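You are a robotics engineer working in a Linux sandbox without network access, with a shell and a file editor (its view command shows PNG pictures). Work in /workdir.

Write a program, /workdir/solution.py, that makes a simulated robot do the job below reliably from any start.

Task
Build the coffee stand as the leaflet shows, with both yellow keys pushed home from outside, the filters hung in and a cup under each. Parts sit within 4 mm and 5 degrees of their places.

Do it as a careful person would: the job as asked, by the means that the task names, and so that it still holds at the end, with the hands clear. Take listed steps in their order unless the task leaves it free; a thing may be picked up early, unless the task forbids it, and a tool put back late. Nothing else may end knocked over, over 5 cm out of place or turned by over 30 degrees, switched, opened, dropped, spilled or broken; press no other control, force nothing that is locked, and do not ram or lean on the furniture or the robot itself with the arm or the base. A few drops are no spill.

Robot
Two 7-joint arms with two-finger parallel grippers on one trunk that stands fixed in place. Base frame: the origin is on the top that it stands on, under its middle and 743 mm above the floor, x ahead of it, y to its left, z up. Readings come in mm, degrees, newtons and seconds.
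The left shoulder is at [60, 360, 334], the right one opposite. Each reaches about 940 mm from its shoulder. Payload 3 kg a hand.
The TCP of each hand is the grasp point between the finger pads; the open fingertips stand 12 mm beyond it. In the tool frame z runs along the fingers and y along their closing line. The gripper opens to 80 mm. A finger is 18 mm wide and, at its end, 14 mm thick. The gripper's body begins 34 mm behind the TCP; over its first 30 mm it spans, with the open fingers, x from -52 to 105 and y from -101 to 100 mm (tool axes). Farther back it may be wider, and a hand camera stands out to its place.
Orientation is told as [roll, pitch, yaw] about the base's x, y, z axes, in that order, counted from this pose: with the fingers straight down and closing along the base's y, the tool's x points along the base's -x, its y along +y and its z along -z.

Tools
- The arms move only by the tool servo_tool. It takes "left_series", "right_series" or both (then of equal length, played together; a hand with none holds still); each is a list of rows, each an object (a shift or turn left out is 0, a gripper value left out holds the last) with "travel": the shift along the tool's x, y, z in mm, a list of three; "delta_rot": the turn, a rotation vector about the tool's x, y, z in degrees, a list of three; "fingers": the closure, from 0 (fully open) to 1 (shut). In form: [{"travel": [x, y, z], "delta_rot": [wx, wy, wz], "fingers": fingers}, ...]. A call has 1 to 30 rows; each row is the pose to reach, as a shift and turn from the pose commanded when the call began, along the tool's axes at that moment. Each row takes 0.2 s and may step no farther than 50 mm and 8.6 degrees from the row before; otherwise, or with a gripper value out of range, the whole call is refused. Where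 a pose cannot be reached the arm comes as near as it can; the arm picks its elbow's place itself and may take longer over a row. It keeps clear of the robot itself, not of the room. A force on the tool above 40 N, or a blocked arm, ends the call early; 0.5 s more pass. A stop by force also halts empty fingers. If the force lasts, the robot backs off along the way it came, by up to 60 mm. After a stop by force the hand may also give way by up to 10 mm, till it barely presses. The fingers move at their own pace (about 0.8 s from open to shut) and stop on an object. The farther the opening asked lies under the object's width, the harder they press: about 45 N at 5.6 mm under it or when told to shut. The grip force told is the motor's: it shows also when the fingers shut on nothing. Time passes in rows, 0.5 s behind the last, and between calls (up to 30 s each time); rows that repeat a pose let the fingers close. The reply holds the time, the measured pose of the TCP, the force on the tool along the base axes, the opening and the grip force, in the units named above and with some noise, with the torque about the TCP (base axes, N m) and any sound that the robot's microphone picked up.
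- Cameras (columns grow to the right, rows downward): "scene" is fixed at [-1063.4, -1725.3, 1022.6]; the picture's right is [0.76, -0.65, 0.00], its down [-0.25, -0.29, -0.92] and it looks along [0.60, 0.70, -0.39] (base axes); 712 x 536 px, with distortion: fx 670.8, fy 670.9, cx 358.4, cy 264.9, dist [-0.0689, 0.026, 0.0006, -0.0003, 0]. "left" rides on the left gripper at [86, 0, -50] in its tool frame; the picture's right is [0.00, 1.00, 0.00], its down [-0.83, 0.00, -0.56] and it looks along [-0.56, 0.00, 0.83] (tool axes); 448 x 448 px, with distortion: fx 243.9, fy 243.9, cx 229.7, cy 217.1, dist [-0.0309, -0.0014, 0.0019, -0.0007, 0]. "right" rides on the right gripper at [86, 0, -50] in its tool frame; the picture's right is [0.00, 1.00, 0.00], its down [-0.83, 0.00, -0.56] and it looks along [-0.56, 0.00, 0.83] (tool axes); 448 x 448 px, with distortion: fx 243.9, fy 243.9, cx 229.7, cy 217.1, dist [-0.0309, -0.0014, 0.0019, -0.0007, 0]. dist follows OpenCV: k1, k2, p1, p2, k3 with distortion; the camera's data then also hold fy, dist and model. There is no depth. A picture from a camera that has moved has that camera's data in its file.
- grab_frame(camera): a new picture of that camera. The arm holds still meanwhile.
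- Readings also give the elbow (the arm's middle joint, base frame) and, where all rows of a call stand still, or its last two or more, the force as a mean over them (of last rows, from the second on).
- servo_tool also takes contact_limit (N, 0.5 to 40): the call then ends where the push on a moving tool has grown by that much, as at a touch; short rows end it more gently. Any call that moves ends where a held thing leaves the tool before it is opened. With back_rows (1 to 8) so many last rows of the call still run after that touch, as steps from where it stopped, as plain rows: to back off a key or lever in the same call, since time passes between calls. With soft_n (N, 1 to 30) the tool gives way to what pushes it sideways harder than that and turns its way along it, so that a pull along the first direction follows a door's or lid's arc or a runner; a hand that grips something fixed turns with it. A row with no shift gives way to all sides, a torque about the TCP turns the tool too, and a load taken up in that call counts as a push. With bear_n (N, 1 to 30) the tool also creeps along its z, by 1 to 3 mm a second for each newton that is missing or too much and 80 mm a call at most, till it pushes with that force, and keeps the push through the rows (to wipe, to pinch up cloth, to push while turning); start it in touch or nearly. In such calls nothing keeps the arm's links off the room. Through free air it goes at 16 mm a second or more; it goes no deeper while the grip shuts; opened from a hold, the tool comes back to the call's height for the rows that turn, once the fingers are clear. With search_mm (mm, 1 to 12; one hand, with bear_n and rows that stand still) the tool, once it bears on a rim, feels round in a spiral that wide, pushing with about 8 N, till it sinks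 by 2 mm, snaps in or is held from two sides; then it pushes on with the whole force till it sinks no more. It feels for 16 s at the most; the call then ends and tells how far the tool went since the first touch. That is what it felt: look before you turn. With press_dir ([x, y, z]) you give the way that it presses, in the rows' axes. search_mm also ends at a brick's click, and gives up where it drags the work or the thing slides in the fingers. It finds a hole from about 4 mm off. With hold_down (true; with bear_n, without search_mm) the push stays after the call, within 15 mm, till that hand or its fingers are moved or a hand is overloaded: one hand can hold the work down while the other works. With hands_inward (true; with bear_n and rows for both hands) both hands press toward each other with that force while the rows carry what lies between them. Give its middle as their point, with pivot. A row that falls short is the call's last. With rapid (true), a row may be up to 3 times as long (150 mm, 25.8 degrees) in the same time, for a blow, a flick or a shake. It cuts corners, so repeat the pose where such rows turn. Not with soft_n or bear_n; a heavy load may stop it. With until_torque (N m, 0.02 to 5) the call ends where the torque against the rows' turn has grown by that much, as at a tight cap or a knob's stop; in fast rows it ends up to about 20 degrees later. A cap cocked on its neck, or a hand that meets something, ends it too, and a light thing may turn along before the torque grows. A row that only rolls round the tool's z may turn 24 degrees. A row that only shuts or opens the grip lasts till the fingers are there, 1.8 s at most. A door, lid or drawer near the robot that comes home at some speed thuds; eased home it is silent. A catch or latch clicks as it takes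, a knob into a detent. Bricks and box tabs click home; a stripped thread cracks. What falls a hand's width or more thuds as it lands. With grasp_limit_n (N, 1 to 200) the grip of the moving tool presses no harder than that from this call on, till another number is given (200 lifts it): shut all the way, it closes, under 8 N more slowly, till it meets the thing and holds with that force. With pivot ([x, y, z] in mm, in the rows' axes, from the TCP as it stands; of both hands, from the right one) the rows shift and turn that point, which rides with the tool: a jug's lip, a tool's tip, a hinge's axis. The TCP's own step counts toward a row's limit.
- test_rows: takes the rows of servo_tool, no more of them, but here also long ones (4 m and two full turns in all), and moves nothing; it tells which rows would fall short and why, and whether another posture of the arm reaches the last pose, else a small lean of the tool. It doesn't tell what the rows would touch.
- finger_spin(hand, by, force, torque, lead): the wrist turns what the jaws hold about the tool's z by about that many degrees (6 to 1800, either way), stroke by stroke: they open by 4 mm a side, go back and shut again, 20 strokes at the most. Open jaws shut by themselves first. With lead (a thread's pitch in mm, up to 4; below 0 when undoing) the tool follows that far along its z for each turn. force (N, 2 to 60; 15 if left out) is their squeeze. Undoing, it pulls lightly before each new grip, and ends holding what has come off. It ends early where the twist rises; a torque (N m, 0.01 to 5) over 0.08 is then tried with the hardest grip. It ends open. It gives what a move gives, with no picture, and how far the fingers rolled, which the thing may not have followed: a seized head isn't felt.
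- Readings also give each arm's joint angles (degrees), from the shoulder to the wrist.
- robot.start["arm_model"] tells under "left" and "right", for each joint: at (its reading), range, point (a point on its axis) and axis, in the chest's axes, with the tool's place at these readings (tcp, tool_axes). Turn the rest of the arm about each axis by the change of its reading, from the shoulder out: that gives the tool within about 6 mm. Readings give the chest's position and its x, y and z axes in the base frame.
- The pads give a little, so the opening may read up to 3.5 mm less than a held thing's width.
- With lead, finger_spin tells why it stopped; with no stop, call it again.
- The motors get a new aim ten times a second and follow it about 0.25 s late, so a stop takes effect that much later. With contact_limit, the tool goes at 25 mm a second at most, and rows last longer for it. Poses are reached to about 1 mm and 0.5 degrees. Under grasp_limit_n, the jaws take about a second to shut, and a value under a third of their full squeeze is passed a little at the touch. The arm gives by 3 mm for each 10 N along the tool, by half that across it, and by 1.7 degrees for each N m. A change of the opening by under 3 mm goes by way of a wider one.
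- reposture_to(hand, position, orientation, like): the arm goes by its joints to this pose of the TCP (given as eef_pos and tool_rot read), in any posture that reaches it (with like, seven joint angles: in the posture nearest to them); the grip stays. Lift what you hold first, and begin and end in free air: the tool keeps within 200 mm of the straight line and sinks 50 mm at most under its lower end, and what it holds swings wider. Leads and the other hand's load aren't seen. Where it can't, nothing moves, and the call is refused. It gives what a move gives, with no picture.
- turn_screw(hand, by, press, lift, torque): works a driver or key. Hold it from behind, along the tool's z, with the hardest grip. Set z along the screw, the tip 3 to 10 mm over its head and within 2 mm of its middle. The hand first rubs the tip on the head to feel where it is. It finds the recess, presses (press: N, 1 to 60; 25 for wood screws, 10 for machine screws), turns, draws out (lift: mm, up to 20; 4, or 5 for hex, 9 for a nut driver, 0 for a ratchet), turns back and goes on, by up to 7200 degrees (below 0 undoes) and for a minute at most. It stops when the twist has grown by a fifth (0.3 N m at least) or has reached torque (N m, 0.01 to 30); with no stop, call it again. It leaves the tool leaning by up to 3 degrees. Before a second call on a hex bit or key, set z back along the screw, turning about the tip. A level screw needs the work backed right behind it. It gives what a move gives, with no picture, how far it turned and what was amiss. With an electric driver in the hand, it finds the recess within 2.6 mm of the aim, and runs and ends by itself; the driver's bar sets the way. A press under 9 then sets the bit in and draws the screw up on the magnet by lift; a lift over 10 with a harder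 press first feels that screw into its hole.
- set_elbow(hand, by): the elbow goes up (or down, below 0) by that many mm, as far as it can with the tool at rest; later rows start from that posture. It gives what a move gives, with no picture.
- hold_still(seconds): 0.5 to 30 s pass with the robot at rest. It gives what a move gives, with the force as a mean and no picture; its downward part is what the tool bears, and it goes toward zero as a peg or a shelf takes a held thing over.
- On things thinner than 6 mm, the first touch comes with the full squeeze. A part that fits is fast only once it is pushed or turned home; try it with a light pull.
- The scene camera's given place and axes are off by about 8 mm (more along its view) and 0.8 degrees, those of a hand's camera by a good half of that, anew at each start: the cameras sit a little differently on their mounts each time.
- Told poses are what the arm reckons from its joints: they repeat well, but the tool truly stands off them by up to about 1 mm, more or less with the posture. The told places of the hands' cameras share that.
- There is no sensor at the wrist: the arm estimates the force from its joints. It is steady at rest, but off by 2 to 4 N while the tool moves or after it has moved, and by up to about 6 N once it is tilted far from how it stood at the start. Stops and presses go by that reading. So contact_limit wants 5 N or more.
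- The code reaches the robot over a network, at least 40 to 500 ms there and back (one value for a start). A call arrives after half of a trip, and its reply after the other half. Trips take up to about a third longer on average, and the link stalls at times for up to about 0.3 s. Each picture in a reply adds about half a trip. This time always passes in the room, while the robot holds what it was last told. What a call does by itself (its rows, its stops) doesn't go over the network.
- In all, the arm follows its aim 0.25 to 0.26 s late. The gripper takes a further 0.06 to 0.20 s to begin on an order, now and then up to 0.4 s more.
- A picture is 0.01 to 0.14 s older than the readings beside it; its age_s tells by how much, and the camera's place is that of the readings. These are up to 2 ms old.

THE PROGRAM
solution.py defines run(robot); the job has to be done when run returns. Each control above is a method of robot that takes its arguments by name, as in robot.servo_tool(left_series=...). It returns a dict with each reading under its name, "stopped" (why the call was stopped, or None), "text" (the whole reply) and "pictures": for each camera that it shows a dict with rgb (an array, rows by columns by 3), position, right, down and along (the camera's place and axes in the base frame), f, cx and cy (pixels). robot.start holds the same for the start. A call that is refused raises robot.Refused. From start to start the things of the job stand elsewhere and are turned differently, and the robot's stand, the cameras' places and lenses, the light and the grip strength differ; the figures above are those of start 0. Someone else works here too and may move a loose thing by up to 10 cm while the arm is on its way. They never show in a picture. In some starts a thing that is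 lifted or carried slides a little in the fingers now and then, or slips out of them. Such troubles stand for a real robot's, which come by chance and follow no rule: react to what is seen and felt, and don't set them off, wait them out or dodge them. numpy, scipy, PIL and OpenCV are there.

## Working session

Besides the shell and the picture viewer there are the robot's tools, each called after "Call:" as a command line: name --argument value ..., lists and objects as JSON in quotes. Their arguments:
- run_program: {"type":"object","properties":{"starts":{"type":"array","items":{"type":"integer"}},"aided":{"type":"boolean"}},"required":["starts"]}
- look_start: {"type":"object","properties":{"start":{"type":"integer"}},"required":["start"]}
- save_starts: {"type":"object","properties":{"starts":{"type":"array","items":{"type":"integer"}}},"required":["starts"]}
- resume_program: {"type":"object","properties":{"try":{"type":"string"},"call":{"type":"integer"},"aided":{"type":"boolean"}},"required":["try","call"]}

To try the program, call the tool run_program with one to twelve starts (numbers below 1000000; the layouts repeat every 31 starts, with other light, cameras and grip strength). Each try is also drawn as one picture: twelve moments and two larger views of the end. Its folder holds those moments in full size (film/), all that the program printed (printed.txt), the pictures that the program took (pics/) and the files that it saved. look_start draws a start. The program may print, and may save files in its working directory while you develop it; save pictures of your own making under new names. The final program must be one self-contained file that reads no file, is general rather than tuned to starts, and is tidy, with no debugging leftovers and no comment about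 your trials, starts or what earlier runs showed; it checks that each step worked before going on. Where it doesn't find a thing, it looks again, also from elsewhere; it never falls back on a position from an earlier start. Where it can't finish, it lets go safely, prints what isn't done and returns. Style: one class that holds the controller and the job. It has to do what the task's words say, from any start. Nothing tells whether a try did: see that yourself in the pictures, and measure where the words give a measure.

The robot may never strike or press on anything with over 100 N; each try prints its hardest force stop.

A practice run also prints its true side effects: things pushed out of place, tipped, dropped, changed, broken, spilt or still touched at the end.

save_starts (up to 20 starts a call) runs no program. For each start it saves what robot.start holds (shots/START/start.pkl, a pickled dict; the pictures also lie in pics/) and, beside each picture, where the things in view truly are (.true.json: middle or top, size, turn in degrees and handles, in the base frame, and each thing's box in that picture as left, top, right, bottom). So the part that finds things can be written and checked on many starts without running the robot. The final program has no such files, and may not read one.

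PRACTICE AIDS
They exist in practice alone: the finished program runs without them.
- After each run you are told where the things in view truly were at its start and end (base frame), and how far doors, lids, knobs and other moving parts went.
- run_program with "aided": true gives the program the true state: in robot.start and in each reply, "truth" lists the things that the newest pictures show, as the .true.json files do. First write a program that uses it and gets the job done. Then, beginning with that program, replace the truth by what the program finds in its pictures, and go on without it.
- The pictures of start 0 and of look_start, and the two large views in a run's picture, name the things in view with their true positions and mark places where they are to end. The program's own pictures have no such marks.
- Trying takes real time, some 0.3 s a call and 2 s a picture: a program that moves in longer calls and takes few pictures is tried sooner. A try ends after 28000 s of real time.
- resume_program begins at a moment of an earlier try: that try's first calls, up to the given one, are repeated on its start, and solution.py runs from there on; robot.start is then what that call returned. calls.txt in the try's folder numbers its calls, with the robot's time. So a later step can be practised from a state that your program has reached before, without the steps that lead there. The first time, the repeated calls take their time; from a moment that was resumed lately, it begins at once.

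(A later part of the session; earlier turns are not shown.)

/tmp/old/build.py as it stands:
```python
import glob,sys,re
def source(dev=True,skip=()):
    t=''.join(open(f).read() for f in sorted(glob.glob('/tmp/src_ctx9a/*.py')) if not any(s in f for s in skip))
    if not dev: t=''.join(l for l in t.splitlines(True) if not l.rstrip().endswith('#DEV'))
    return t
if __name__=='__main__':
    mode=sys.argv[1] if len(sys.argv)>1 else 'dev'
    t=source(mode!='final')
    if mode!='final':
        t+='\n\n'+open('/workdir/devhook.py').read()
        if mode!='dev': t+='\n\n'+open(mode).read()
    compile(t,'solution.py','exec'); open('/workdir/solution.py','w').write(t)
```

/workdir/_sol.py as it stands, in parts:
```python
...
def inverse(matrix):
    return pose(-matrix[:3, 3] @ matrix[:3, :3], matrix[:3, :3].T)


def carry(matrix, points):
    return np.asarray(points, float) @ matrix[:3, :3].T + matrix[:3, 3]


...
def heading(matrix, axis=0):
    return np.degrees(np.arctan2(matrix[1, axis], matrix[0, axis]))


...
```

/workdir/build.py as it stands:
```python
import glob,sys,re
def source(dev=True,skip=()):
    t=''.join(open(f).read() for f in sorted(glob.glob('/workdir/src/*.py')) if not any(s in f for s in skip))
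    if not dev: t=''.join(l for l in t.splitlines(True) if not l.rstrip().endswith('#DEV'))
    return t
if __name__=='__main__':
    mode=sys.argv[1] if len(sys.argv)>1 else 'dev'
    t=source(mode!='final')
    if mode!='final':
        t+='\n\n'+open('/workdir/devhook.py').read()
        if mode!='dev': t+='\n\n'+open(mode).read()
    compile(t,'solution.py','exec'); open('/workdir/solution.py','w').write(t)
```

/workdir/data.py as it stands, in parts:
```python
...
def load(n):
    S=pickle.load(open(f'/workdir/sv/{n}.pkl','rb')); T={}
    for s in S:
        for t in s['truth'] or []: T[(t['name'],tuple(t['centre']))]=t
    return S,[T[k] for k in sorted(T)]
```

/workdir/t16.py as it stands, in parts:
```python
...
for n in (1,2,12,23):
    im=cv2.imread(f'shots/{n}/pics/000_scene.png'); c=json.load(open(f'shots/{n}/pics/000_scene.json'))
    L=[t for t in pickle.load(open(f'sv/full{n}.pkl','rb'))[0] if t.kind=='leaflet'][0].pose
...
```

```bash
cd /workdir; cat src/70_move.py src/85_hands.py src/90_job.py
```

```text
    # ------------------------------------------------------------------- moving the arms

    def act(self, control, **arguments):
        """Calls a control and notes the readings; tells why the call was stopped, or None."""
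        self.state = getattr(self.robot, control)(**arguments)
        stopped = self.state['stopped'] or ('it leant on something' if 'leant on' in self.state['text'] else None)
        if stopped and 'left the tool' in stopped:
            self.state = self.robot.hold_still(seconds=1)
            self.ncall += 1  #DEV
        for hand, thing in self.held.items():
            if thing:
                thing.pose = self.tool(hand) @ thing.in_hand
                if self.opening(hand) < self.grip[hand] / 2:
                    self.lose(hand)
        return stopped

    def lose(self, hand):
        """Notes that the held thing has fallen, and that it may have hit others."""
        thing, self.held[hand] = self.held[hand], None
        thing.pose = moved(thing.pose, -max(points_of(thing)[:, 2].min(), 0) * UP)
        for other in self.found():
            other.sure &= bool(distance_to([other], points_of(thing)[::4], 60).min() > 50 or other.kind == 'leaflet')
        thing.match = 0.0
        self.set_fingers(hand, self.grip[hand])
        raise Setback(f'the {thing.kind} slipped out of the fingers')

    def opening(self, hand):
        return self.state[hand + '_opening']

    def force(self, hand):
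        return np.array(self.state[hand + '_contact_force'])

    def slide(self, hand, target, speed=120, **options):
        """Moves the tool straight to a pose; tells why it was stopped on the way, or None."""
        start = self.tool(hand)
        distance, angle = gap(start, target)
        count = int(min(max(5 * distance / speed, angle / 5), 29)) + 1
        steps = [inverse(start) @ blend(start, target, (i + 1) / count) for i in range(count)]
        rows = [dict(travel=step[:3, 3].tolist(),
                     delta_rot=Rotation.from_matrix(step[:3, :3]).as_rotvec(degrees=True).tolist()) for step in steps]
        return self.act('servo_tool', **{hand + '_series': rows}, **options)

    def feel(self, hand, target, limit=7):
        """Moves the tool slowly toward a pose till it touches something; tells how far short it stays."""
        self.slide(hand, target, 25, contact_limit=limit)
        return gap(self.tool(hand), target)[0]

    def glide(self, hand, target, speed=120):
        """Moves the tool straight to a pose through free air, and makes sure that it gets there."""
        stopped = self.slide(hand, target, speed)
        if stopped or np.any(np.greater(gap(self.tool(hand), target), (5, 3))):
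            raise Setback(f'the {hand} arm fell short of its aim')

    def set_fingers(self, hand, opening):
        """Opens or shuts the fingers; tells why they were stopped, or None."""
        if abs(opening - self.opening(hand)) <= 1:
            return None
        return self.act('servo_tool', **{hand + '_series': [dict(fingers=1 - opening / 80)]})

    def swing(self, hand, goal):
        """Turns the joints evenly to a posture, in pieces that keep close to that way; tells whether it got there."""
        start = self.joints(hand)
        for angles in np.linspace(start, goal, int(np.abs(goal - start).max() / 1.0) + 2)[1:]:
            tool = self.forward(hand, angles)[0][0]
            try:
                stopped = self.act('reposture_to', hand=hand, position=tool[:3, 3].tolist(),
                                   orientation=roll_pitch_yaw(tool @ DOWN), like=np.degrees(angles).tolist())
            except self.robot.Refused:
                return False
            if stopped and 'left the tool' not in stopped:
                self.rise(hand)
                return False
        return gap(self.tool(hand), tool)[0] < 15

    def rise(self, hand):
        """Draws the tool back or up a little, whichever leaves it more room."""
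        tools = [self.tool(hand) @ shift(z=-40), moved(self.tool(hand), 40 * UP)]
        self.feel(hand, tools[np.argmax(self.hand_room(tools, self.opening(hand), self.besides(self.held[hand])))], 15)

    def travel(self, hand, goal):
        """Brings an arm to a posture through free air; where it is stopped, it tries by another way."""
        if np.abs(self.joints(hand) - goal).max() < (0.1 if goal is PARKED else 0.02):
            return
        limits = [(25, 80), (25, 180)] * bool(self.held[hand]) + [(25, 750), (14, 750), (7, 750)]    # loads are kept low
        for attempt in range(4):
            way = next(filter(None, (self.route(hand, self.joints(hand), goal, self.opening(hand), *limit, attempt > 0)
                                     for limit in limits)), None)
            if way and all(self.swing(hand, angles) for angles in way):
                return
            self.note('!! no way' if way is None else '!! stopped', hand, np.degrees(self.joints(hand)), np.degrees(goal))  #DEV
            if way is None and attempt:
                break
            if way is None:
                self.rise(hand)
        self.arms[hand].dead_ends += [] if goal is PARKED else [goal]
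        raise Setback(f'no free way for the {hand} arm')

    def go(self, hand, goal, opening=None):
        """Brings an arm to a posture, after the other one has got out of its way."""
        self.travel(HANDS[hand == 'left'], PARKED)
        if opening:
            self.set_fingers(hand, opening)
        self.travel(hand, goal)

    def look(self, hand):
        return self.make_view(hand, self.robot.grab_frame(camera=hand)['pictures'][hand])

    # ------------------------------------------------------------- taking and setting down

    def reach_in(self, hand, tool, opening, width, beyond=0):
        """Comes in to a pose by feel and shuts the fingers there; backs off if they don't find that width."""
        try:
            self.glide(hand, tool @ shift(z=-40), 80)
            if self.feel(hand, tool @ shift(z=beyond)) > 3 + beyond:
                raise Setback('the hand met something on its way in')
            if self.set_fingers(hand, 0):
                self.set_fingers(hand, 0)
            if abs(self.opening(hand) + 1 - width) > max(3, width / 14):
                raise Setback('the fingers did not find what they were to hold')
        except Setback:
            self.back_off(hand, opening, tool)
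            raise

    def back_off(self, hand, opening, tool):
        """Opens the fingers, and draws the hand back from a pose."""
        self.set_fingers(hand, opening)
        if gap(self.tool(hand), tool)[0] < 20:
            self.slide(hand, self.tool(hand) @ shift(z=-25), 40)
        self.slide(hand, tool @ shift(z=-HOVER))

    def take(self, move):
        """Looks at a thing from close by and closes the fingers on it; tells whether it still lay as planned."""
        hand, thing, chosen = move.hand, move.thing, move.grasp
        self.go(hand, move.taking(), chosen.opening)
        planned, views = thing.pose, [self.look(hand)]
        if thing.kind == 'filter':
            views += self.glance(hand, (0, 45, 0))
        thing.sure = self.confirm(thing, views)
        tool = thing.pose @ chosen.pose
        if not thing.sure or np.any(np.greater(gap(planned @ chosen.pose, tool), (7, 7))):
            return False
        thing.sure = False
        self.reach_in(hand, tool, chosen.opening, chosen.width, 3 if thing.kind == 'base' else 0)
        for other in self.all('filter'):
            other.sure &= other is not thing and distance_to([thing], points_of(other), 3).min() > 2.5 or bool(other.seat)
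        thing.in_hand, thing.seat, thing.checked = inverse(chosen.pose), None, False
        self.held[hand], self.grip[hand] = thing, self.opening(hand)
        return True

    def lift(self, move):
        hand, start = move.hand, self.tool(move.hand)
        try:
            self.feel(hand, moved(start, move.way[0]), 25)
        finally:
            self.slide(hand, moved(start, move.way[-1]), 80)

    def check_hold(self, hand):
        """Sees how the held thing sits in the fingers; it may have slid down and swung. Returns the view."""
        thing, view, tool = self.held[hand], self.look(hand), self.tool(hand)
        freedom, looks, expected = GRIPPED if thing.kind == 'filter' else HELD, LOOKS[thing.kind], thing.pose
        self.confirm(thing, [view], SLID if thing.kind == 'key' else freedom)
        if thing.seen > 30 and (thing.match < looks.held or gap(thing.pose, expected)[1] > 8):
            best, down = copy.copy(thing), tool[2, 1] * tool[:3, 1] - UP
            for drop, swing in itertools.product((0, 8, 16), sorted(range(-60, 61, 12), key=abs)):
                thing.pose = moved(tool @ turn('y', swing) @ thing.in_hand, drop * down)
                self.refit(thing, [view], freedom, 12)
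                if thing.match > max(best.match + 0.06, looks.least + 0.05) and thing.seen > best.seen / 2:
                    best = copy.copy(thing)
            thing.pose, thing.match = best.pose, best.match
            self.note('!! in-hand search', round(float(best.match), 2), np.round(gap(best.pose, expected), 1))  #DEV
        aside = carry(inverse(thing.pose) @ expected, (0, 0, 10))[1]
        if thing.kind == 'board' and abs(aside) < 4:    # its round holes keep it from sliding sideways
            thing.pose = thing.pose @ shift(y=aside)
        thing.in_hand = inverse(tool) @ thing.pose
        return view

    def bring(self, hand, placed):
        """The tool's pose that puts the held thing at a pose."""
        return placed @ inverse(self.held[hand].in_hand)

    def release(self, hand, opening):
        self.held[hand] = None
        self.back_off(hand, opening, self.tool(hand))

    def press(self, hand, direction, force, **options):
        """Pushes along a direction with a force for a moment."""
        along = (direction @ self.tool(hand)[:3, :3]).tolist()
        self.act('servo_tool', **{hand + '_series': [{}] * 5}, bear_n=force, press_dir=along, **options)

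    def aim(self, move):
        """Looks at the held thing and at the stand; returns the pose that the thing is to reach."""
        view = self.check_hold(move.hand)
        if np.any(np.greater(gap(inverse(move.thing.in_hand), move.grasp.pose), (14, 14))):
            raise Setback(f'the {move.thing.kind} has slid in the fingers')
        if move.goal.place is None:
            return move.goal.pose
        return self.intact_stand(view, move.thing.kind) @ move.goal.place

    def intact_stand(self, view, coming):
        """The stand's pose in a view, if all is in its place for the kind of part that is coming."""
        stand = self.stand_seen([view], STEPS[:4] if coming in ('board', 'key') else ('base', 'board'))
        if stand is None or (coming == 'board' and any(t.seen > 60 and t.match < 0.4 for t in self.all('upright'))):
            self.distrust(STEPS)
            raise Setback('the stand is not as it was')
        return stand

    def short_of(self, hand, placed, direction):
        """How far the held thing still has to go along a direction."""
        return (self.middle(part(self.held[hand].kind, placed)) - self.middle(self.held[hand])) @ direction

    def sink(self, hand, placed, limit, depth, places=AROUND, clear=0):
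        """Lowers the held thing by feel, at place after place, till it comes within `depth` of its seat.

        Between two places it is lifted, at least till it is `clear` of its seat by that much.
        """
        for attempt, offset in enumerate(places):
            aimed = moved(placed, self.stand()[:3, :2] @ offset)
            if attempt:
                self.slide(hand, moved(self.tool(hand), max(clear - self.short_of(hand, placed, -UP), 6) * UP), 30)
                self.slide(hand, self.bring(hand, moved(aimed, self.short_of(hand, placed, -UP) * UP)), 30)
            self.feel(hand, self.bring(hand, moved(aimed, -4 * UP)), limit)
            self.note('sink short', np.round(offset, 1), self.short_of(hand, placed, -UP))  #DEV
            if self.short_of(hand, placed, -UP) < depth:
                return
        raise Setback(f'the {self.held[hand].kind} does not go in')

    def plug(self, hand, placed):
        """Feels a tenon into its mortise, or the board onto its tenons, and pushes it home."""
        if self.held[hand].kind == 'upright':
            self.sink(hand, placed, 10, TENON - 6)
        else:       # caught by one tenon only, the board tips and seems to go in
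            self.sink(hand, placed, 8, 14, AROUND[:7], 44)
        self.press(hand, -UP, 20)
        if self.short_of(hand, placed, -UP) > 3.5:
            self.press(hand, -UP, 25, search_mm=3)
        self.note('plug short after press', self.short_of(hand, placed, -UP), (self.held[hand].pose - placed)[:3, 3])  #DEV
        if not -5 < self.short_of(hand, placed, -UP) < 3.5:
            raise Setback(f'the {self.held[hand].kind} does not go home')

    def thread(self, hand, placed, out):
        """Feels for the board with a key's shank, and slides the key along it into the tenon.

        A key that sticks on its way is let go for a moment, so that it can settle.
        """
        self.feel(hand, self.bring(hand, moved(placed, out - 5 * UP)), 6)
        level = self.held[hand].pose[2, 3] - placed[2, 3] + 0.5
        self.slide(hand, self.bring(hand, moved(placed, out + level * UP)))
        home = self.bring(hand, moved(placed, level * UP))
        short = self.feel(hand, home, 9)
        self.note('key level', level, 'short', short)  #DEV
        if 6 < short < 20:
            self.set_fingers(hand, 21)
            self.set_fingers(hand, 0)
            short = self.feel(hand, home, 9)
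            self.note('key short again', short)  #DEV
        if short > 12:
            raise Setback('the key does not go in')

    def lay(self, hand, placed):
        """Lowers the held thing till it rests."""
        short = self.feel(hand, self.bring(hand, moved(placed, -5 * UP)), 6) - 5
        self.note('down short', short)  #DEV
        if short > 8:
            raise Setback(f'something is in the way of the {self.held[hand].kind}')

    def set_down(self, move):
        """Brings the held thing to its goal, lets go, and sees how it stands."""
        hand, thing, goal = move.hand, move.thing, move.goal
        self.go(hand, move.setting)
        above, near = goal.way
        placed, start = self.aim(move), self.tool(hand)
        try:
            self.glide(hand, self.bring(hand, moved(placed, above)), 60)
            self.glide(hand, self.bring(hand, moved(placed, near)), 60)
            if goal.place is not None:
                placed = self.aim(move)
                self.glide(hand, self.bring(hand, moved(placed, near)), 60)
            if goal.place is None or thing.kind == 'cup':
                self.lay(hand, placed)
            elif thing.kind == 'filter':
                self.sink(hand, placed, 6, 8, AROUND[:13])
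            elif thing.kind == 'key':
                self.thread(hand, placed, near * [1, 1, 0])
            else:
                self.plug(hand, placed)
        except Setback:
            if self.held[hand] and self.short_of(hand, moved(placed, near), unit(near)) > 2:
                self.slide(hand, moved(self.tool(hand), self.short_of(hand, moved(placed, near), unit(near)) * unit(near)), 30)
            self.slide(hand, start, 60)
            raise
        self.release(hand, move.grasp.opening)
        views = [self.look(hand)]
        if goal.place is None:
            thing.pose, thing.shifts = goal.after, thing.shifts + 1
            thing.sure = self.confirm(thing, views) and plain(thing) and np.all(np.less(gap(thing.pose, goal.after), (12, 10)))
        else:
            thing.seat, thing.pose = goal, placed
            thing.sure = self.sits(thing, views)
        self.note('set', thing.kind, thing.sure, np.round(gap(thing.pose, placed), 1))  #DEV

    def change_plan(self, move, goals):
        """A new move for the thing in the hand, as it is held now: to one of the goals, or else to a rest."""
        held = Record(**{**vars(move.grasp), 'pose': inverse(move.thing.in_hand)})
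        pickup = Record(thing=move.thing, hand=move.hand, grasp=held, blockers=[], cost=0,
                        taking=lambda: self.joints(move.hand))
        return next(self.moves([pickup], goals, self.besides(move.thing)), None) or self.move_aside(move.thing, [pickup])

    def put_away(self, hand):
        """Lowers the held thing, just as it is held, over the clearest spot near by, and lets go."""
        thing, tool = self.held[hand], self.tool(hand)
        load, others = points_of(thing), self.besides(thing)
        offsets = lattice(*[np.arange(-200, 201, 40)] * 2, [-load[:, 2].min()])
        tools = np.array([moved(tool, offset) for offset in offsets])
        rooms = self.room(self.spread([pose(o) for o in offsets], load), others, 60, -99) + self.hand_room(tools, 80, others, -99)
        on_top = self.off_top(self.middle(thing) + offsets) < 20
        reached = self.solve(hand, tools, np.tile(self.joints(hand), (len(tools), 1)), pull=0, rounds=20)[1]
        best = np.argmax(rooms + 100 * on_top + 50 * reached - np.linalg.norm(offsets[:, :2], axis=1) / 20)
        self.feel(hand, moved(tool, offsets[best] * [1, 1, 0]), 10)
        self.feel(hand, moved(self.tool(hand), (offsets[best, 2] - 20) * UP), 8)
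        self.release(hand, 80)
        thing.sure = False

    def deliver(self, move):
        """Sets the held thing down; where that fails, it tries again, and then looks for a rest."""
        hand, goal = move.hand, move.goal
        for attempt in range(5):
            try:
                return self.set_down(move)
            except Setback as setback:
                if not self.held[hand]:
                    raise
                self.note('SETBACK holding', setback)  #DEV
            again = attempt < 2 and self.all('base')[0].sure and (goal.final or goal.place is not None)
            self.failures += [(hand, move.thing.kind, move.grasp.pose)] * (attempt == 2)
            if not (move := self.change_plan(move, [goal] if again else [])):
                break
        self.put_away(hand)
        raise Setback('a thing could not be set down where it should be')

    def skim(self, move):
        """Carries the base or the rack just over the table to its goal."""
        hand, thing, start, goal = move.hand, move.thing, move.thing.pose, move.goal.pose
        try:
            self.slide(hand, moved(self.tool(hand), 9 * UP), 15)
            for share in np.linspace(0, 1, int(gap(start, goal)[0] / 120) + 2)[1:]:
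                if self.slide(hand, self.bring(hand, moved(blend(start, goal, share), 9 * UP)), 22):
                    raise Setback(f'the {thing.kind} was stopped on its way')
            self.feel(hand, self.bring(hand, moved(goal, -2 * UP)), 12)
        finally:
            self.release(hand, move.grasp.opening)
            thing.pose = pose(thing.pose[:3, 3] * [1, 1, 0]) @ turn('z', heading(thing.pose))
        thing.shifts += 1

    def pinch(self, move):
        """Squeezes a key's head against its tenon; the fingers' opening tells that it is home."""
        hand, key, chosen = move.hand, move.thing, move.grasp
        self.go(hand, move.taking(), chosen.opening)
        tool, key.sure = self.intact_stand(self.look(hand), 'key') @ key.seat.place @ chosen.pose, False
        self.reach_in(hand, tool, chosen.opening, chosen.width)
        key.sure = key.checked = self.opening(hand) < chosen.width + 1.2
        self.back_off(hand, chosen.opening, tool)
        if not key.checked:
            raise Setback('the key does not go home')

    def convey(self, move):
        """Brings a thing that has just been taken to its goal."""
        thing = move.thing
        if thing.kind == 'rack' and self.rack_home is None:
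            self.rack_home = thing.pose
        if thing.kind == 'base':
            self.site, self.sited = None, False
            self.skim(move)
            self.sited = True
        elif thing.kind == 'rack' and self.may_skim(move):
            self.skim(move)
        else:
            self.lift(move)
            self.deliver(move)

    def perform(self, move):
        self.note('MOVE', move.thing.kind, move.hand, *(('to', move.goal.side, move.goal.final, move.goal.pose[:3, 3]) if move.goal else ['pinch']), 'cost', round(move.cost, 1), 'w', move.grasp.width)  #DEV
        try:
            if move.goal is None:
                self.pinch(move)
            elif self.take(move):
                self.convey(move)
            else:  #DEV
                self.note('replan')  #DEV
        except Setback:
            self.failures.append((move.hand, move.thing.kind, move.grasp.pose))
            raise

    # ----------------------------------------------------------------------------- the job

    def base_move(self):
        """The next move toward having the base at its site, with room around it; None once that is so."""
        base = self.all('base')[0]
        if not self.sited:
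            self.site, self.sited = self.choose_site(), True
        blockers = [] if self.site is None else self.swept(base, self.site)
        later = (t for t in self.found() if t.kind in STEPS[2:] and not t.seat and not t.shifts)
        for thing in itertools.chain(blockers, filter(self.hemmed_in, later)):
            if move := self.next_move(thing):
                return move
        if self.site is None:
            return None
        others = self.besides(base)
        pickups = self.pickups(base, GRASPS['base'](UP), others, list(filter(self.loose, others)), [(self.site - base.pose)[:3, 3]])
        for pickup in [] if blockers else (p for p in pickups if p.taking() is not None):
            if not pickup.blockers:
                return Record(**vars(pickup), goal=spot(self.site, []))
            if move := self.next_move(pickup.blockers[0], (), [base]):
                return move
        raise Setback('the base cannot be brought within reach')

    def part_move(self, kind):
        """The next move toward having the parts of a kind in their places; None once they are."""
        todo = [t for t in self.all(kind) if not (t.seat and t.seat.final)]
        seats = self.built(STEPS[:1] + (kind,))
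        strays = [t for t in self.found() if todo and self.loose(t) and points_of(t)[:, 2].max() > 28
                  and distance_to(seats, points_of(t), 3).min() < 2]
        for thing in (t for t in strays if t.kind != kind):
            if move := self.next_move(thing):
                return move
        first = [t for t in todo if t.seat or t in strays]
        moves = [self.next_move(t, self.free_seats(t)) for t in first or todo]
        if todo and not any(moves):
            for thing in todo:
                thing.sure = False
            raise Setback(f'no way to put a {kind} in its place')
        return min(filter(None, moves), key=lambda move: move.cost * (-1 if kind == 'upright' else 1), default=None)

    def pinch_move(self):
        """The way to squeeze home a key that is in its tenon; None once both are home."""
        for key in (key for key in self.all('key') if not key.checked):
            pickups = self.pickups(key, pinches(), self.besides(key), [], [UP])
            if pickup := next((p for p in pickups if p.taking() is not None), None):
                return Record(**vars(pickup), goal=None)
        return None

    def rack_astray(self):
        return any(np.any(np.greater(gap(rack.pose, self.rack_home), (42, 22)))
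                   for rack in self.all('rack') if self.rack_home is not None)

    def rack_move(self):
        """The next move toward having the rack back at its place; None once it is."""
        if not self.rack_astray():
            return None
        if move := self.next_move(self.all('rack')[0], self.homes()):
            return move
        raise Setback('no way to put the rack back')

    def step_move(self, kind):
        """The next move of one of the leaflet's steps; None once that step is done."""
        if self.missing(kind):
            self.take_stock()
        if self.missing(kind):
            raise Setback(f'a {kind} is nowhere to be seen')
        if kind == 'base':
            return None if any(thing.seat for thing in self.things) else self.base_move()
        return self.part_move(kind) or (self.pinch_move() if kind == 'key' else None)

    def advance(self):
        """Does the next thing that is to be done; tells whether there was one."""
        if not self.found():
            self.take_stock()
        self.make_sure()
        if move := next(filter(None, map(self.step_move, STEPS)), None) or self.rack_move():
            self.perform(move)
        return bool(move) or not self.review()

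    def review(self):
        """Looks over the finished stand; tells whether all its parts are seen in their seats."""
        views = list(itertools.islice(self.inspect(carry(self.stand(), (0, 0, 170)), 330), 4))
        self.reviews += 1
        for thing in (t for t in self.things if t.seat):
            thing.sure = self.sits(thing, views) or thing.seen < 40 or thing.kind not in ('key', 'filter')
            thing.pose = self.stand() @ thing.seat.place
        return all(thing.sure for thing in self.things) or self.reviews > 2

    def undone(self):
        """What is left of the job, in words."""
        done = [t.kind for t in self.found() if t.seat and t.seat.final and (t.checked or t.kind != 'key')]
        left = [f'{LOOKS[kind].count - done.count(kind)} x {kind}' for kind in STEPS[1:] if done.count(kind) < LOOKS[kind].count]
        return left + ['the rack is not back in its place'] * self.rack_astray()

    def empty_hands(self):
        for hand in HANDS:
            if self.held[hand]:
                self.put_away(hand)

    def persist(self, step, patience):
        """Repeats a step till it tells that nothing is left to do, or too much has gone wrong."""
        for _ in range(5 * patience):
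            self.checkpoint()  #DEV
            try:
                self.empty_hands()
                if not step():
                    return
            except Exception as setback:
                self.note('SETBACK', setback if type(setback) is Setback else __import__('traceback').format_exc())  #DEV
                patience -= 1
                if not patience:
                    return print('Giving up:', setback)

    def tidy(self):
        """Does the next thing toward leaving the place in order; tells whether there was one."""
        self.make_sure()
        if move := self.rack_move():
            self.perform(move)
        return bool(move)

    def withdraw(self):
        for hand in HANDS:
            self.travel(hand, PARKED)

    def build(self):
        """Does the job, or as much of it as can be done, and leaves both hands empty and clear."""
        self.persist(self.advance, 25)
        self.persist(self.tidy, 4)
        self.persist(self.withdraw, 3)
        print('Not done: ' + ', '.join(self.undone()) if self.undone() else 'The coffee stand is built.')


def run(robot):
    CoffeeStand(robot).build()
```

```bash
cd /workdir; cat src/80_look.py; cat dry.py; cat pr.sh; cat t51.py
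```

```text
    # ---------------------------------------------------------------------- looking around

    def survey(self):
        """Views of the whole table, taken from above all that may stand on it."""
        known, views = self.things, []
        self.things = known + ([] if self.all('leaflet') else [part('clutter', np.eye(4))])
        try:
            for hand, eye, pitch, yaw in SURVEY:
                tool = pose(eye) @ turn('yz', pitch, yaw) @ DOWN @ pose(-MOUNT[:3, 3])
                postures, costs = self.postures(hand, [tool])
                with contextlib.suppress(Setback):
                    self.go(hand, postures[0, 0], 80)
                    views.append(self.look(hand))
        finally:
            self.things = known
        return views

    def inspect(self, point, distance=300):
        """Yields views of a point from sides that are open, each from another direction."""
        eyes = [pose(point) @ turn('zyz', roll, slant, around) @ DOWN @ shift(z=-distance)
                for slant, step in ((8, 120), (25, 45), (42, 45)) for around in range(0, 360, step)
                for roll in range(0, 360, 60)]
        tools = np.array([eye @ inverse(MOUNT) for eye in eyes])
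        tools = tools[(tools[:, 2, 2] < -0.7) & (self.hand_room(tools, 80, self.things) > 14)]
        options = []
        for hand in HANDS if len(tools) else ():
            postures, costs = (each[:, 0] for each in self.postures(hand, tools))
            fine = (costs < np.inf) & (self.arm_room(hand, postures, self.things, PARKED) > 15)
            for tool, posture, cost in zip(tools[fine], postures[fine], costs[fine]):
                eye = (tool @ MOUNT)[:3, 3]
                hidden = distance_to(self.things, np.linspace(point, eye, 30)[6:], 15).min() < 12
                options.append(Record(hand=hand, posture=posture, way=unit(eye - point), cost=cost + 4 * hidden))
        for _ in range(min(len(options), 9)):
            options.sort(key=lambda o: -o.cost - 0.5 * np.abs(o.posture - self.joints(o.hand)).max())
            best = options.pop()
            try:
                self.go(best.hand, best.posture, 80)
            except Setback:
                continue
            yield self.look(best.hand)
            for option in options:
                option.cost += 4 * ramp(option.way @ best.way, 0.8, 0.98)

    def glance(self, hand, offset):
        """A view from a little to the side of where the hand is, if there is room for that."""
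        here, things = self.tool(hand), self.besides(self.held[hand])
        tools = np.array([here @ pose(np.multiply(offset, side)) for side in SIDES])
        postures, reached = self.solve(hand, tools, np.tile(self.joints(hand), (2, 1)), pull=0, rounds=12)
        rooms = reached * np.minimum(self.hand_room(tools, self.opening(hand), things), self.arm_room(hand, postures, things))
        if rooms.max() < 10:
            return []
        self.slide(hand, tools[np.argmax(rooms)])
        view = self.look(hand)
        self.slide(hand, here)
        return [view]

    def confirm(self, thing, views, freedom=None, spread=8):
        """Refits a thing to the views; tells whether they show it near where it was thought to be."""
        freedom, before = LOOKS[thing.kind].freedom if freedom is None else freedom, thing.pose
        self.fit([thing], views, freedom, (2, 2, 2))
        best, thing.pose = copy.copy(thing), before
        self.refit(thing, views, freedom, spread)
        if thing.match > best.match + 0.04:
            best = copy.copy(thing)
        if thing.kind == 'cup' and not self.holder(thing):
            thing.pose = best.pose
            ratings = self.handle_ratings(thing, views)
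            if ratings.max() > max(ratings[0] + 3, 5):
                thing.pose = thing.pose @ turn('z', 2 * np.argmax(ratings))
                self.fit([thing], views, freedom, (2, 2))
                best = copy.copy(thing)
        self.note('confirm', thing.kind, round(float(best.match), 2), int(best.seen), np.round(gap(before, best.pose), 1))  #DEV
        shown = best.match >= LOOKS[thing.kind].least and points_of(best)[:, 2].min() > -6
        thing.pose, thing.match, thing.seen = best.pose if shown else before, best.match, best.seen
        return shown

    def stand_seen(self, views, kinds=('base', 'board')):
        """The stand's pose as the views show it, which evens out the arm's own error; None if it has moved."""
        frame = [t for t in self.things if t.kind in kinds and (t.seat or t.kind == 'base')]
        known, stand = [thing.pose for thing in frame], self.stand()
        self.fit(frame, views, FIRM, joined=True)
        change = frame[0].pose @ inverse(known[0])
        for thing, placed in zip(frame, known):
            thing.pose = placed
        seen = sum(thing.seen for thing in frame)
        self.note('stand', [(t.kind[:2], round(float(t.match), 2), int(t.seen)) for t in frame], (change @ stand - stand)[:2, 3], round(gap(change, np.eye(4))[1], 1))  #DEV
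        if seen > 60 and sum(thing.match * (thing.seen + 15) for thing in frame) < 0.3 * seen:
            self.all('base')[0].sure = False
            return None
        self.all('base')[0].sure &= bool(gap(change @ stand, stand)[0] < 2.5)
        return change @ stand if seen > 30 else stand

    def sits(self, thing, views):
        """Whether the views show a part in its seat; roughly will do where it is brought home by feel."""
        stand = self.stand_seen(views)
        seat = thing.pose = (self.stand() if stand is None else stand) @ thing.seat.place
        loose_key = thing.kind == 'key' and not thing.checked
        shown = self.confirm(thing, views, FREE, 12 if loose_key else 4)
        distance, angle = np.linalg.norm(self.middle(thing) - self.middle(part(thing.kind, seat))), gap(thing.pose, seat)[1]
        self.note('sits', thing.kind, shown, round(distance, 1), round(angle, 1))  #DEV
        by_feel = loose_key or thing.kind in ('upright', 'board') or not thing.seat.final
        fine = shown and distance < (16 if loose_key else 7 if by_feel else 3.5) and angle < (10 if by_feel else 3.7)
        if fine or not shown:
            thing.pose = self.stand() @ thing.seat.place
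        return fine

    def stays(self, thing, views):
        """Whether the views clearly show a thing about where it was thought to be."""
        if thing.seat:
            return self.sits(thing, views) and thing.seen > 50
        return self.confirm(thing, views, spread=14) and plain(thing) and self.credible(thing, views)

    def recognise(self, thing, views, area):
        """Whether the views show a thing where it was, or else anywhere in an area; it is put there."""
        if self.stays(thing, views):
            return True
        seat, self.things = thing.seat, self.besides(thing)
        found = [thing] if seat and plain(thing) else self.detect(thing.kind, views, 1, area, fallen=True)
        self.things.append(thing)
        for again in found:
            thing.pose, thing.match = again.pose, again.match
            if seat and np.any(np.greater(gap(thing.pose, self.stand() @ seat.place), (3.5, 3.7))):
                thing.seat = None
        return bool(found) or bool(seat and self.has_colour(thing, views))

    def seek(self, thing):
        """Finds a thing that may have moved, from more and more sides; if not, it is forgotten. Returns the views."""
        place, before, seat, views = self.middle(thing), thing.pose, thing.seat, []
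        thing.sure, thing.checked, shown = True, False, False
        for distance, reach in ((300, 190), (430, 400)):
            views += itertools.islice(self.inspect(place, distance), 3)
            thing.pose = before
            if shown := self.recognise(thing, views, [(x - reach, x + reach) for x in place[:2]]):
                break
        if shown and np.linalg.norm(self.middle(thing) - place) > 150:
            views += itertools.islice(self.inspect(self.middle(thing)), 2)
            shown = self.recognise(thing, views, [(x - 120, x + 120) for x in self.middle(thing)[:2]])
        self.note('seek', thing.kind, shown, self.middle(thing), thing.pose[2, :3], round(float(thing.match), 2), bool(thing.seat))  #DEV
        if thing.kind in ('base', 'rack'):      # they look the same from both sides
            thing.pose = thing.pose @ turn('z', 180 * (gap(thing.pose, before)[1] > 90))
        if seat and not (shown and thing.seat) and thing.kind in ('upright', 'board'):
            self.distrust(STEPS[STEPS.index(thing.kind) + 1:])
        if not shown:
            self.things = self.besides(thing)
        elif thing.kind == 'base':
            self.sited &= gap(thing.pose, before)[0] < 25
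            for inside in (t for t in self.things if t.seat):
                inside.pose = self.stand() @ inside.seat.place
        return views

    def distrust(self, kinds):
        """Notes that the stand's parts of these kinds have to be looked at again."""
        for thing in self.found():
            thing.sure &= not (thing.kind in kinds and (thing.seat or thing.kind == 'base'))

    def make_sure(self):
        """Looks for all the things that may have moved: the base, the loose ones, then the stand from below."""
        views = []
        for thing in sorted(self.found(), key=lambda t: (t.kind != 'base', STEPS.index(t.kind) if t.seat else 0, t.match)):
            if not thing.sure:
                thing.sure = True
                if thing.kind == 'base' or not (views and self.stays(thing, views)):
                    views = self.seek(thing)

    def take_stock(self):
        """Looks over the whole table for the things that aren't known yet, and then into its nooks."""
        views = self.survey()
        if not self.table_tint:
            self.calibrate(views)
        for fallen in (False, True):
            for kind in filter(self.missing, LOOKS):
                self.things += self.detect(kind, views, self.missing(kind), fallen=fallen)
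            nooks = self.chart_table(views)
        self.things += [part('beyond', leaflet.pose) for leaflet in self.all('leaflet') if not self.all('beyond')]
        self.note('stock', [(t.kind, self.middle(t).round(), round(float(t.match), 2)) for t in self.found()], nooks)  #DEV
        for kind in filter(self.missing, LOOKS):
            hints = self.spots(LOOKS[kind].colour, views, TABLE) if kind in ('key', 'filter') else []
            hints = [hint for hint in hints if self.off_top(hint[None])[0] < 120
                     and distance_to(self.all(kind) + self.all('leaflet'), hint[None], 20)[0] > 5]
            for place in hints[:2] + nooks:
                if self.missing(kind):
                    self.note('look around', kind, place)  #DEV
                    near = list(itertools.islice(self.inspect(place), 3))
                    self.things += self.detect(kind, near, self.missing(kind), [(x - 190, x + 190) for x in place[:2]], True)
from dev import *
import plan2d,warnings
warnings.simplefilter('ignore')
class Dry(CoffeeStand):
    def setq(s,h,q):
        T=s.forward(h,q)[0][0]; s.state=dict(s.state); s.state[h+'_joint angles']=np.degrees(q); s.state[h+'_eef_pos']=T[:3,3]
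        s.state[h+'_tool_rot']=Rotation.from_matrix((T@DOWN)[:3,:3]).as_euler('xyz',degrees=True)
    def dump(s,tag,*x):
        pickle.dump(({k:v for k,v in vars(s).items() if k not in('robot','ims')},x),open(f'v/st_{s.no}_{tag}.pkl','wb'))
    def travel(s,h,q):
        if np.abs(s.joints(h)-q).max()<0.03: return
        w=(s.held[h] and (s.route(h,s.joints(h),q,s.opening(h),25,80) or s.o.append('^') or s.route(h,s.joints(h),q,s.opening(h),25,180) or s.o.append('^^'))) or s.route(h,s.joints(h),q,s.opening(h),25) or s.o.append("~") or s.route(h,s.joints(h),q,s.opening(h),10)
        if w is None: s.o.append('!!NOROUTE%d'%s.n); s.dump('route%d'%s.n,h,q)
        s.setq(h,q)
    def review(s): return True
    def make_sure(s): pass
    def set_fingers(s,h,o,**k): s.state=dict(s.state); s.state[h+'_opening']=o
    def sl(s,h,T): s.setq(h,s.solve(h,T[None],s.joints(h)[None],pull=0,rounds=15)[0][0])
    def perform(s,m):
        h=m.hand; t=m.thing
        s.dump('m%d'%s.n,t,m.goal and m.goal.pose)
        if len(sys.argv)==2: s.ims.append(plan2d.draw(s.things,'%d %s'%(s.n,t.kind),.36))
        if m.goal is None:
            s.go(h,m.taking(),m.grasp.opening); t.checked=True; s.o.append('p'+h[0]); return
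        s.go(h,m.taking(),m.grasp.opening); T=t.pose@m.grasp.pose; s.sl(h,T); s.held[h]=t; t.in_hand=inverse(m.grasp.pose); s.set_fingers(h,m.grasp.width)
        if t.kind=='rack': s.o.append('skim' if s.may_skim(m) else 'FLY')
        s.sl(h,moved(T,m.way[-1]))
        if t.kind=='base': s.site=None
        else: s.go(h,m.setting)
        s.held[h]=None; s.set_fingers(h,m.grasp.opening)
        if t.kind=='rack' and s.rack_home is None: s.rack_home=t.pose
        a=T; b=m.goal.pose@m.grasp.pose
        s.o.append('%s%s%s%.0f/%.0f'%(t.kind[0].upper() if m.goal.final else t.kind[:2], '^' if m.goal.place is not None and not m.goal.final else ':',h[0],np.degrees(np.arccos(min(1,-a[2,2]))),np.degrees(np.arccos(min(1,-b[2,2])))))
        t.pose=m.goal.after; t.seat=m.goal if m.goal.place is not None else None; t.shifts+=t.seat is None
        s.sl(h,b@shift(z=-HOVER)); s.n+=1
def restore(f):
    d,x=pickle.load(open(f,'rb')); job=Dry.__new__(Dry); vars(job).update(d); return job,x
def dry(n):
    job,V,T=mk(n); job.__class__=Dry; job.o=[]; job.ims=[]; job.n=0; job.no=n; t0=time.time()
    job.things,job.mount,job.table_tint,job.top=pickle.load(open(f'sv/full{n}.pkl','rb')); job.things=[part(t.kind,t.pose) for t in job.things]
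    job.all('beyond')[0].pose=job.all('leaflet')[0].pose
    for h in HANDS: job.setq(h,PARKED)
    ims=[plan2d.draw(job.things,str(n),.45)]; fails=0
    while job.n<30:
        try:
            if not job.advance(): break
        except Setback as e:
            job.o.append('!!'+str(e).replace('no way to put a ','').replace(' in its place','')[:12]); job.dump('stuck'); fails+=1
            if fails>1: break
    if not all(k.checked for k in job.all('key')): job.o.append('!!pinch')
    r=job.all('rack')[0]
    if job.rack_home is not None and gap(r.pose,job.rack_home)[0]>40: job.o.append('!!RACK')
    ims.append(plan2d.draw(job.things,str(n),.45))
    if job.ims: mont(job.ims[:16],'v/m.png',4)
    cv2.imwrite(f'v/dry{n}.png',np.hstack(ims))
    print(n,'%ds'%(time.time()-t0),job.n,job.stand()[:2,3].round(),*job.o,flush=True)
if __name__=='__main__':
    for a in sys.argv[1:]: dry(int(a))
# bash pr.sh script n1 n2 ... : two processes
export OMP_NUM_THREADS=1 OPENBLAS_NUM_THREADS=1; s=$1; shift; a=(); b=(); i=0; for x in "$@"; do if (( i++ % 2 )); then b+=($x); else a+=($x); fi; done
(python3 $s ${a[@]} > v/o1.txt 2>&1 & sleep 2; python3 $s ${b[@]} > v/o2.txt 2>&1; wait); cat v/o1.txt v/o2.txt | sort -n -s
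from dry import *
ims=[]
for f in sys.argv[1:]:
    job,x=restore('v/st_%s.pkl'%f); ims.append(plan2d.draw(job.things,f,.5))
    if 'route' in f:
        h,q=x; print(f,h,job.held[h] and job.held[h].kind,np.degrees(job.joints(h)).round(),job.tool(h)[:3,3].round(),np.degrees(q).round(),job.forward(h,q)[0][0,:3,3].round(),job.path_room(h,q,q,job.opening(h))[0],job.path_room(h,job.joints(h),job.joints(h),job.opening(h))[0])
        for qq in (job.joints(h),q): print('   ',{x.kind:int(r) for x in job.things if (r:=min(job.room(job.arm_balls(h,qq[None])[1][:,6:],[x])[0],job.room(job.spread(job.forward(h,qq)[0],hand_balls(30)),[x])[0]))<25})
cv2.imwrite('v/m.png',np.hstack(ims[:3]))
```

```bash
cd /workdir; ls shots | tr '\n' ' '; ls shots/14 shots/14/pics; cat shots/14/pics/*scene*.true.json | head -c 2500; python3 t51.py 14_route5 14_m15 21_m3 2>&1 | tail; ls v/st_21_route* v/st_14_route*
```

```text
0 1 10 11 12 13 14 15 16 17 18 19 2 20 21 22 23 24 25 26 27 28 29 3 30 31 32 33 4 5 6 7 8 9 shots/14:
pics
start.pkl

shots/14/pics:
000_left.json
000_left.png
000_left.true.json
000_right.json
000_right.png
000_right.true.json
000_scene.json
000_scene.png
000_scene.true.json
{"time_s": 0.0, "things": [{"name": "coffee stand base", "centre": [300.0, -260.0, 15.0], "size": [310.0, 130.0, 30.0], "yaw": -72.0, "tilt": 0, "foot_top_z": [0.0, 30.0], "box": [357, 288, 514, 359]}, {"name": "filter board", "centre": [194.0, -15.0, 7.0], "size": [310.0, 100.0, 14.0], "yaw": 50.0, "tilt": 0, "foot_top_z": [0.0, 14.0], "box": [245, 338, 434, 388]}, {"name": "painted upright", "centre": [164.0, 112.0, 7.0], "size": [14.0, 50.0, 228.0], "yaw": 42.0, "tilt": 90, "foot_top_z": [0.0, 14.0], "box": [209, 363, 338, 412]}, {"name": "tenon key", "centre": [436.0, -9.0, 11.0], "size": [54.0, 16.0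, 22.0], "yaw": -42.0, "tilt": 0, "foot_top_z": [0.0, 22.0], "box": [289, 305, 305, 324]}, {"name": "enamel cup", "centre": [391.0, -83.0, 29.0], "size": [79.0, 56.0, 58.0], "yaw": 32.0, "tilt": 0, "foot_top_z": [0.0, 58.0], "box": [322, 292, 357, 328]}, {"name": "cloth filter", "centre": [445.0, -475.0, 21.0], "size": [146.0, 82.0, 100.0], "yaw": 44.0, "tilt": 72, "foot_top_z": [-46.0, 89.0], "box": [455, 263, 520, 300]}, {"name": "painted upright", "centre": [509.0, -386.0, 7.0], "size": [14.0, 50.0, 228.0], "yaw": 23.0, "tilt": 90, "foot_top_z": [0.0, 14.0], "box": [398, 272, 491, 296]}, {"name": "tenon key", "centre": [600.0, -205.0, 11.0], "size": [54.0, 16.0, 22.0], "yaw": -155.0, "tilt": 0, "foot_top_z": [0.0, 22.0], "box": [358, 274, 368, 286]}, {"name": "enamel cup", "centre": [482.0, -146.0, 29.0], "size": [79.0, 56.0, 58.0], "yaw": -73.0, "tilt": 0, "foot_top_z": [0.0, 58.0], "box": [334, 275, 366, 307]}, {"name": "cloth filter", "centre": [751.0, -313.0, 17.0], "size": [146.0, 82.0, 100.0], "yaw": -77.0, "tilt": 72, "foot_top_z": [-60.0, 93.0], "box": [346, 231, 378, 265]}, {"name": "leaflet", "centre": [579.0, 34.0, 133.0], "size": [420.0, 193.0, 265.0], "yaw": -45.0, "tilt": 0, "foot_top_z": [0.0, 265.0], "box": [162, 162, 339, 342]}, {"name": "filter drying rack", "centre": [586.0, -464.0, 50.0], "size": [100.0, 220.0, 100.0], "yaw": -43.0, "tilt": 0, "foot_top_z": [0.0, 100.0], "box": [409, 225, 508, 282]}]}14_route5 left None [ 53.  26.  13. 116.  -9.  39. -90.] [ 312. -189.  130.] [-85. -28.   0. 128.   0.  80. -20.] [ 95. 764. 459.] [38. 38.] [38. 38.]
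    {}
    {}
v/st_14_route10.pkl
v/st_14_route12.pkl
v/st_14_route5.pkl
v/st_14_route9.pkl
v/st_21_route10.pkl
```

```bash
cd /workdir; python3 - <<'E'
import cv2, numpy as np
ims=[cv2.imread(f'shots/{n}/pics/000_scene.png') for n in (14,0,9,20,21,5)]
cv2.imwrite('v/m2.png',np.vstack([np.hstack(ims[:3]),np.hstack(ims[3:])]))
E
```

```text
(no output)
```

View /workdir/v/m2.png

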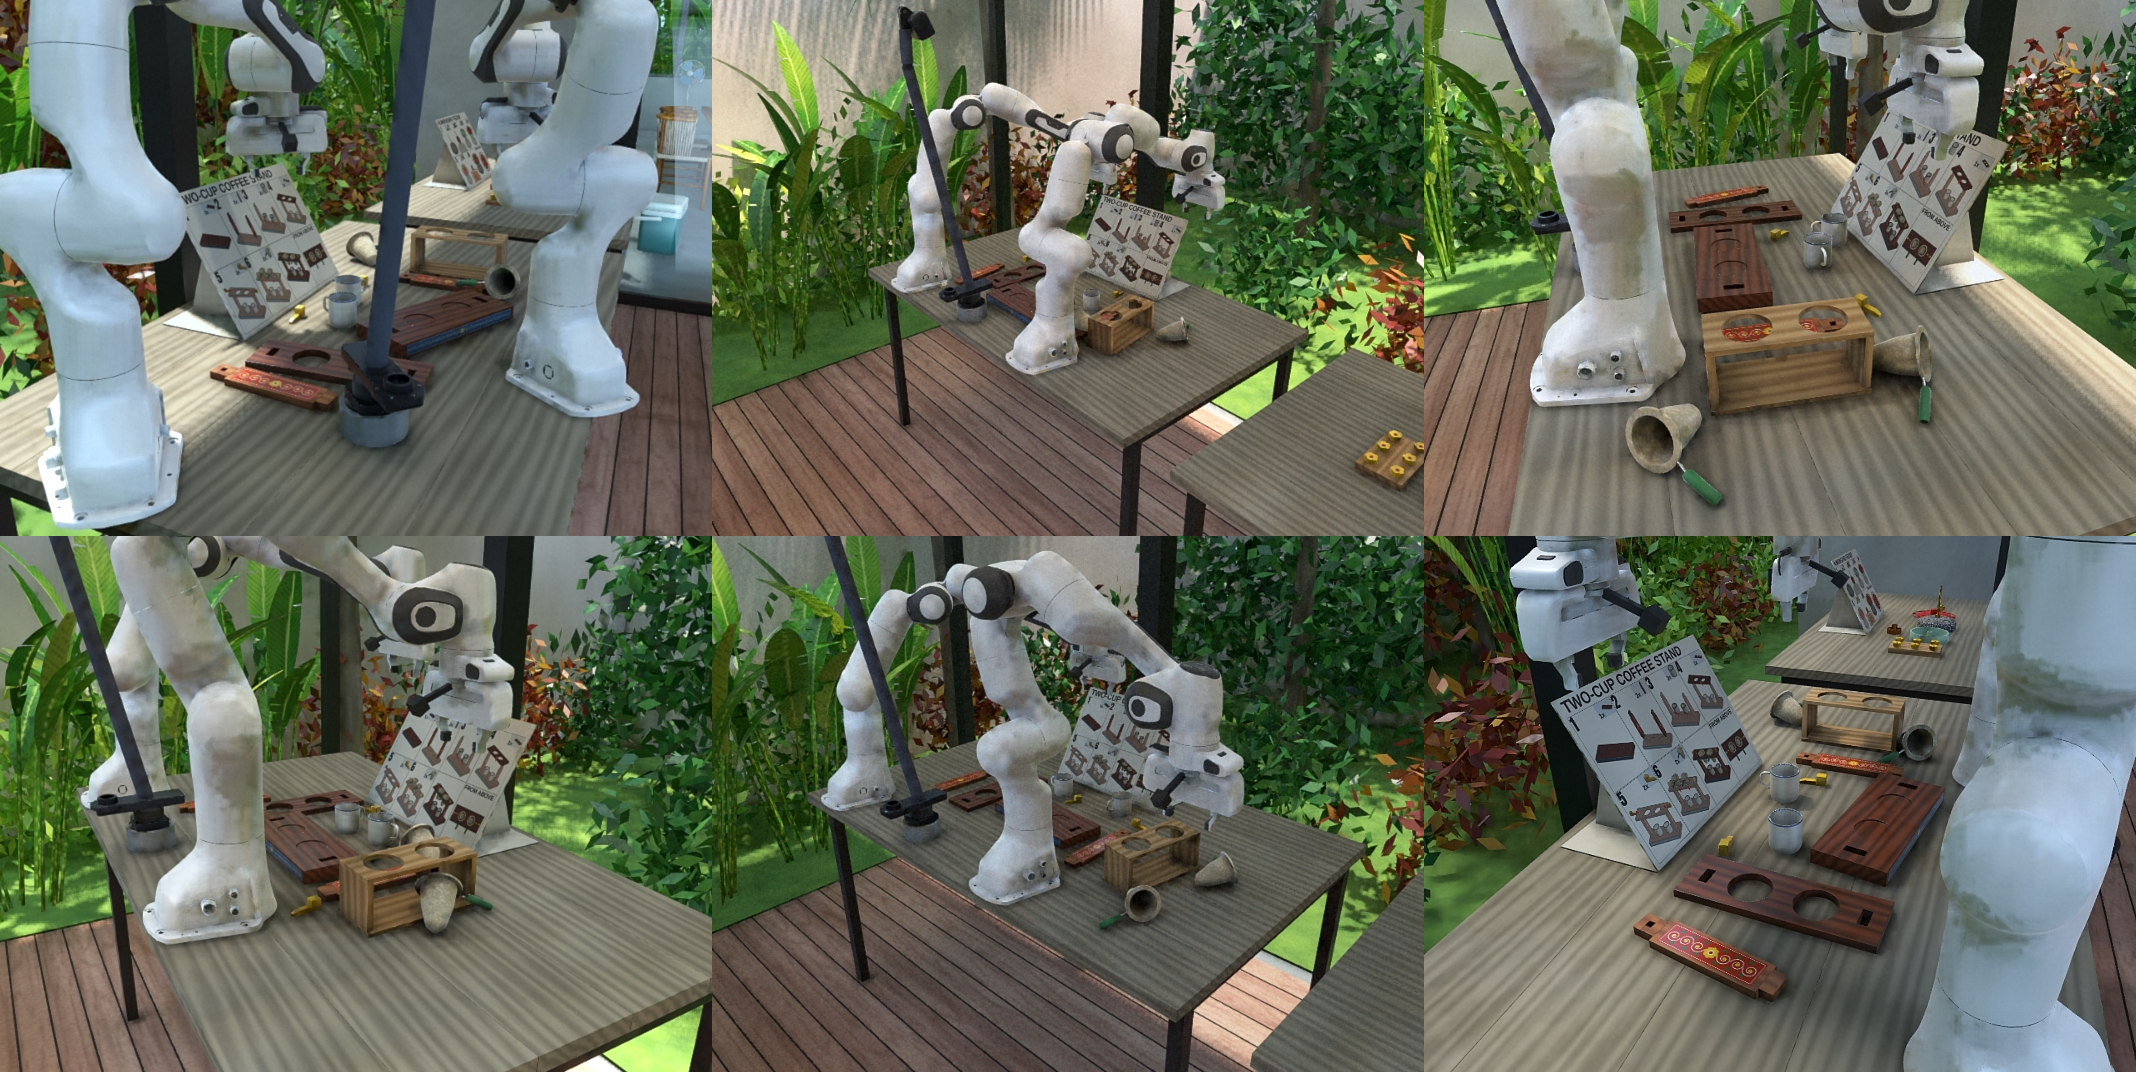

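```bash
cd /workdir; cat > t52.py <<'E'
from dev import *
import json
obs={14:[(137,100),(192,100)],0:[(430,100),(461,100)],9:[(546,130),(584,130)],20:[(480,104),(527,104)],21:[(428,34),(454,34)],5:[(90,164)]}
im=np.full((900,900,3),255,np.uint8)
P=lambda p:(int(450-p[1]),int(800-p[0]))
for n,pts in obs.items():
    c=json.load(open(f'shots/{n}/pics/000_scene.json')); tr=json.load(open(f'shots/{n}/pics/000_scene.true.json'))
    th=pickle.load(open(f'sv/full{n}.pkl','rb'))[0]
    L=[t for t in th if t.kind=='leaflet'][0].pose
    B=[t for t in th if t.kind=='base'][0].pose
    print(n,L[:2,3].round(),round(heading(L)),(inverse(L)@B)[:2,3].round(), {k:c[k] for k in c if k in('f','fx','cx')})
    col=tuple(int(x) for x in np.random.default_rng(n).integers(0,200,3))
    for u,v in pts:
        f=c.get('f',c.get('fx'))
        x,y=cv2.undistortPoints(np.array([[[u,v]]],float),np.array([[f,0,c['cx']],[0,f,c['cy']],[0,0,1]]),np.array(c.get('dist',[0]*5),float))[0,0]
        d=np.array(c['right'])*x+np.array(c['down'])*y+c['along']
        a=carry(inverse(L),c['position']); b=carry(inverse(L),np.array(c['position'])+4000*d)
        cv2.line(im,P(a),P(b),col,1)
        cv2.putText(im,str(n),P(a+(b-a)*(500-a[0])/(b[0]-a[0])),0,.5,col)
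cv2.rectangle(im,P((0,-212)),P((200,212)),(0,0,0))
for x in range(0,800,100): cv2.putText(im,str(x),P((x,440)),0,.4,(0,0,0))
cv2.imwrite('v/m.png',im)
E
python3 t52.py
```

```text
14 [510. -35.] 45 [-308.  -10.] {'f': 670.8, 'cx': 358.4}
0 [ 539. -122.] 2 [-375.   41.] {'f': 670.8, 'cx': 358.4}
9 [547. -99.] 1 [-297.   -4.] {'f': 548.3, 'cx': 358.4}
20 [ 546. -179.] 0 [-279.   -3.] {'f': 670.8, 'cx': 358.4}
21 [ 542. -171.] -3 [-266.  -35.] {'f': 670.8, 'cx': 358.4}
5 [536. -62.] -3 [-300.  -49.] {'f': 588.8, 'cx': 358.4}
```

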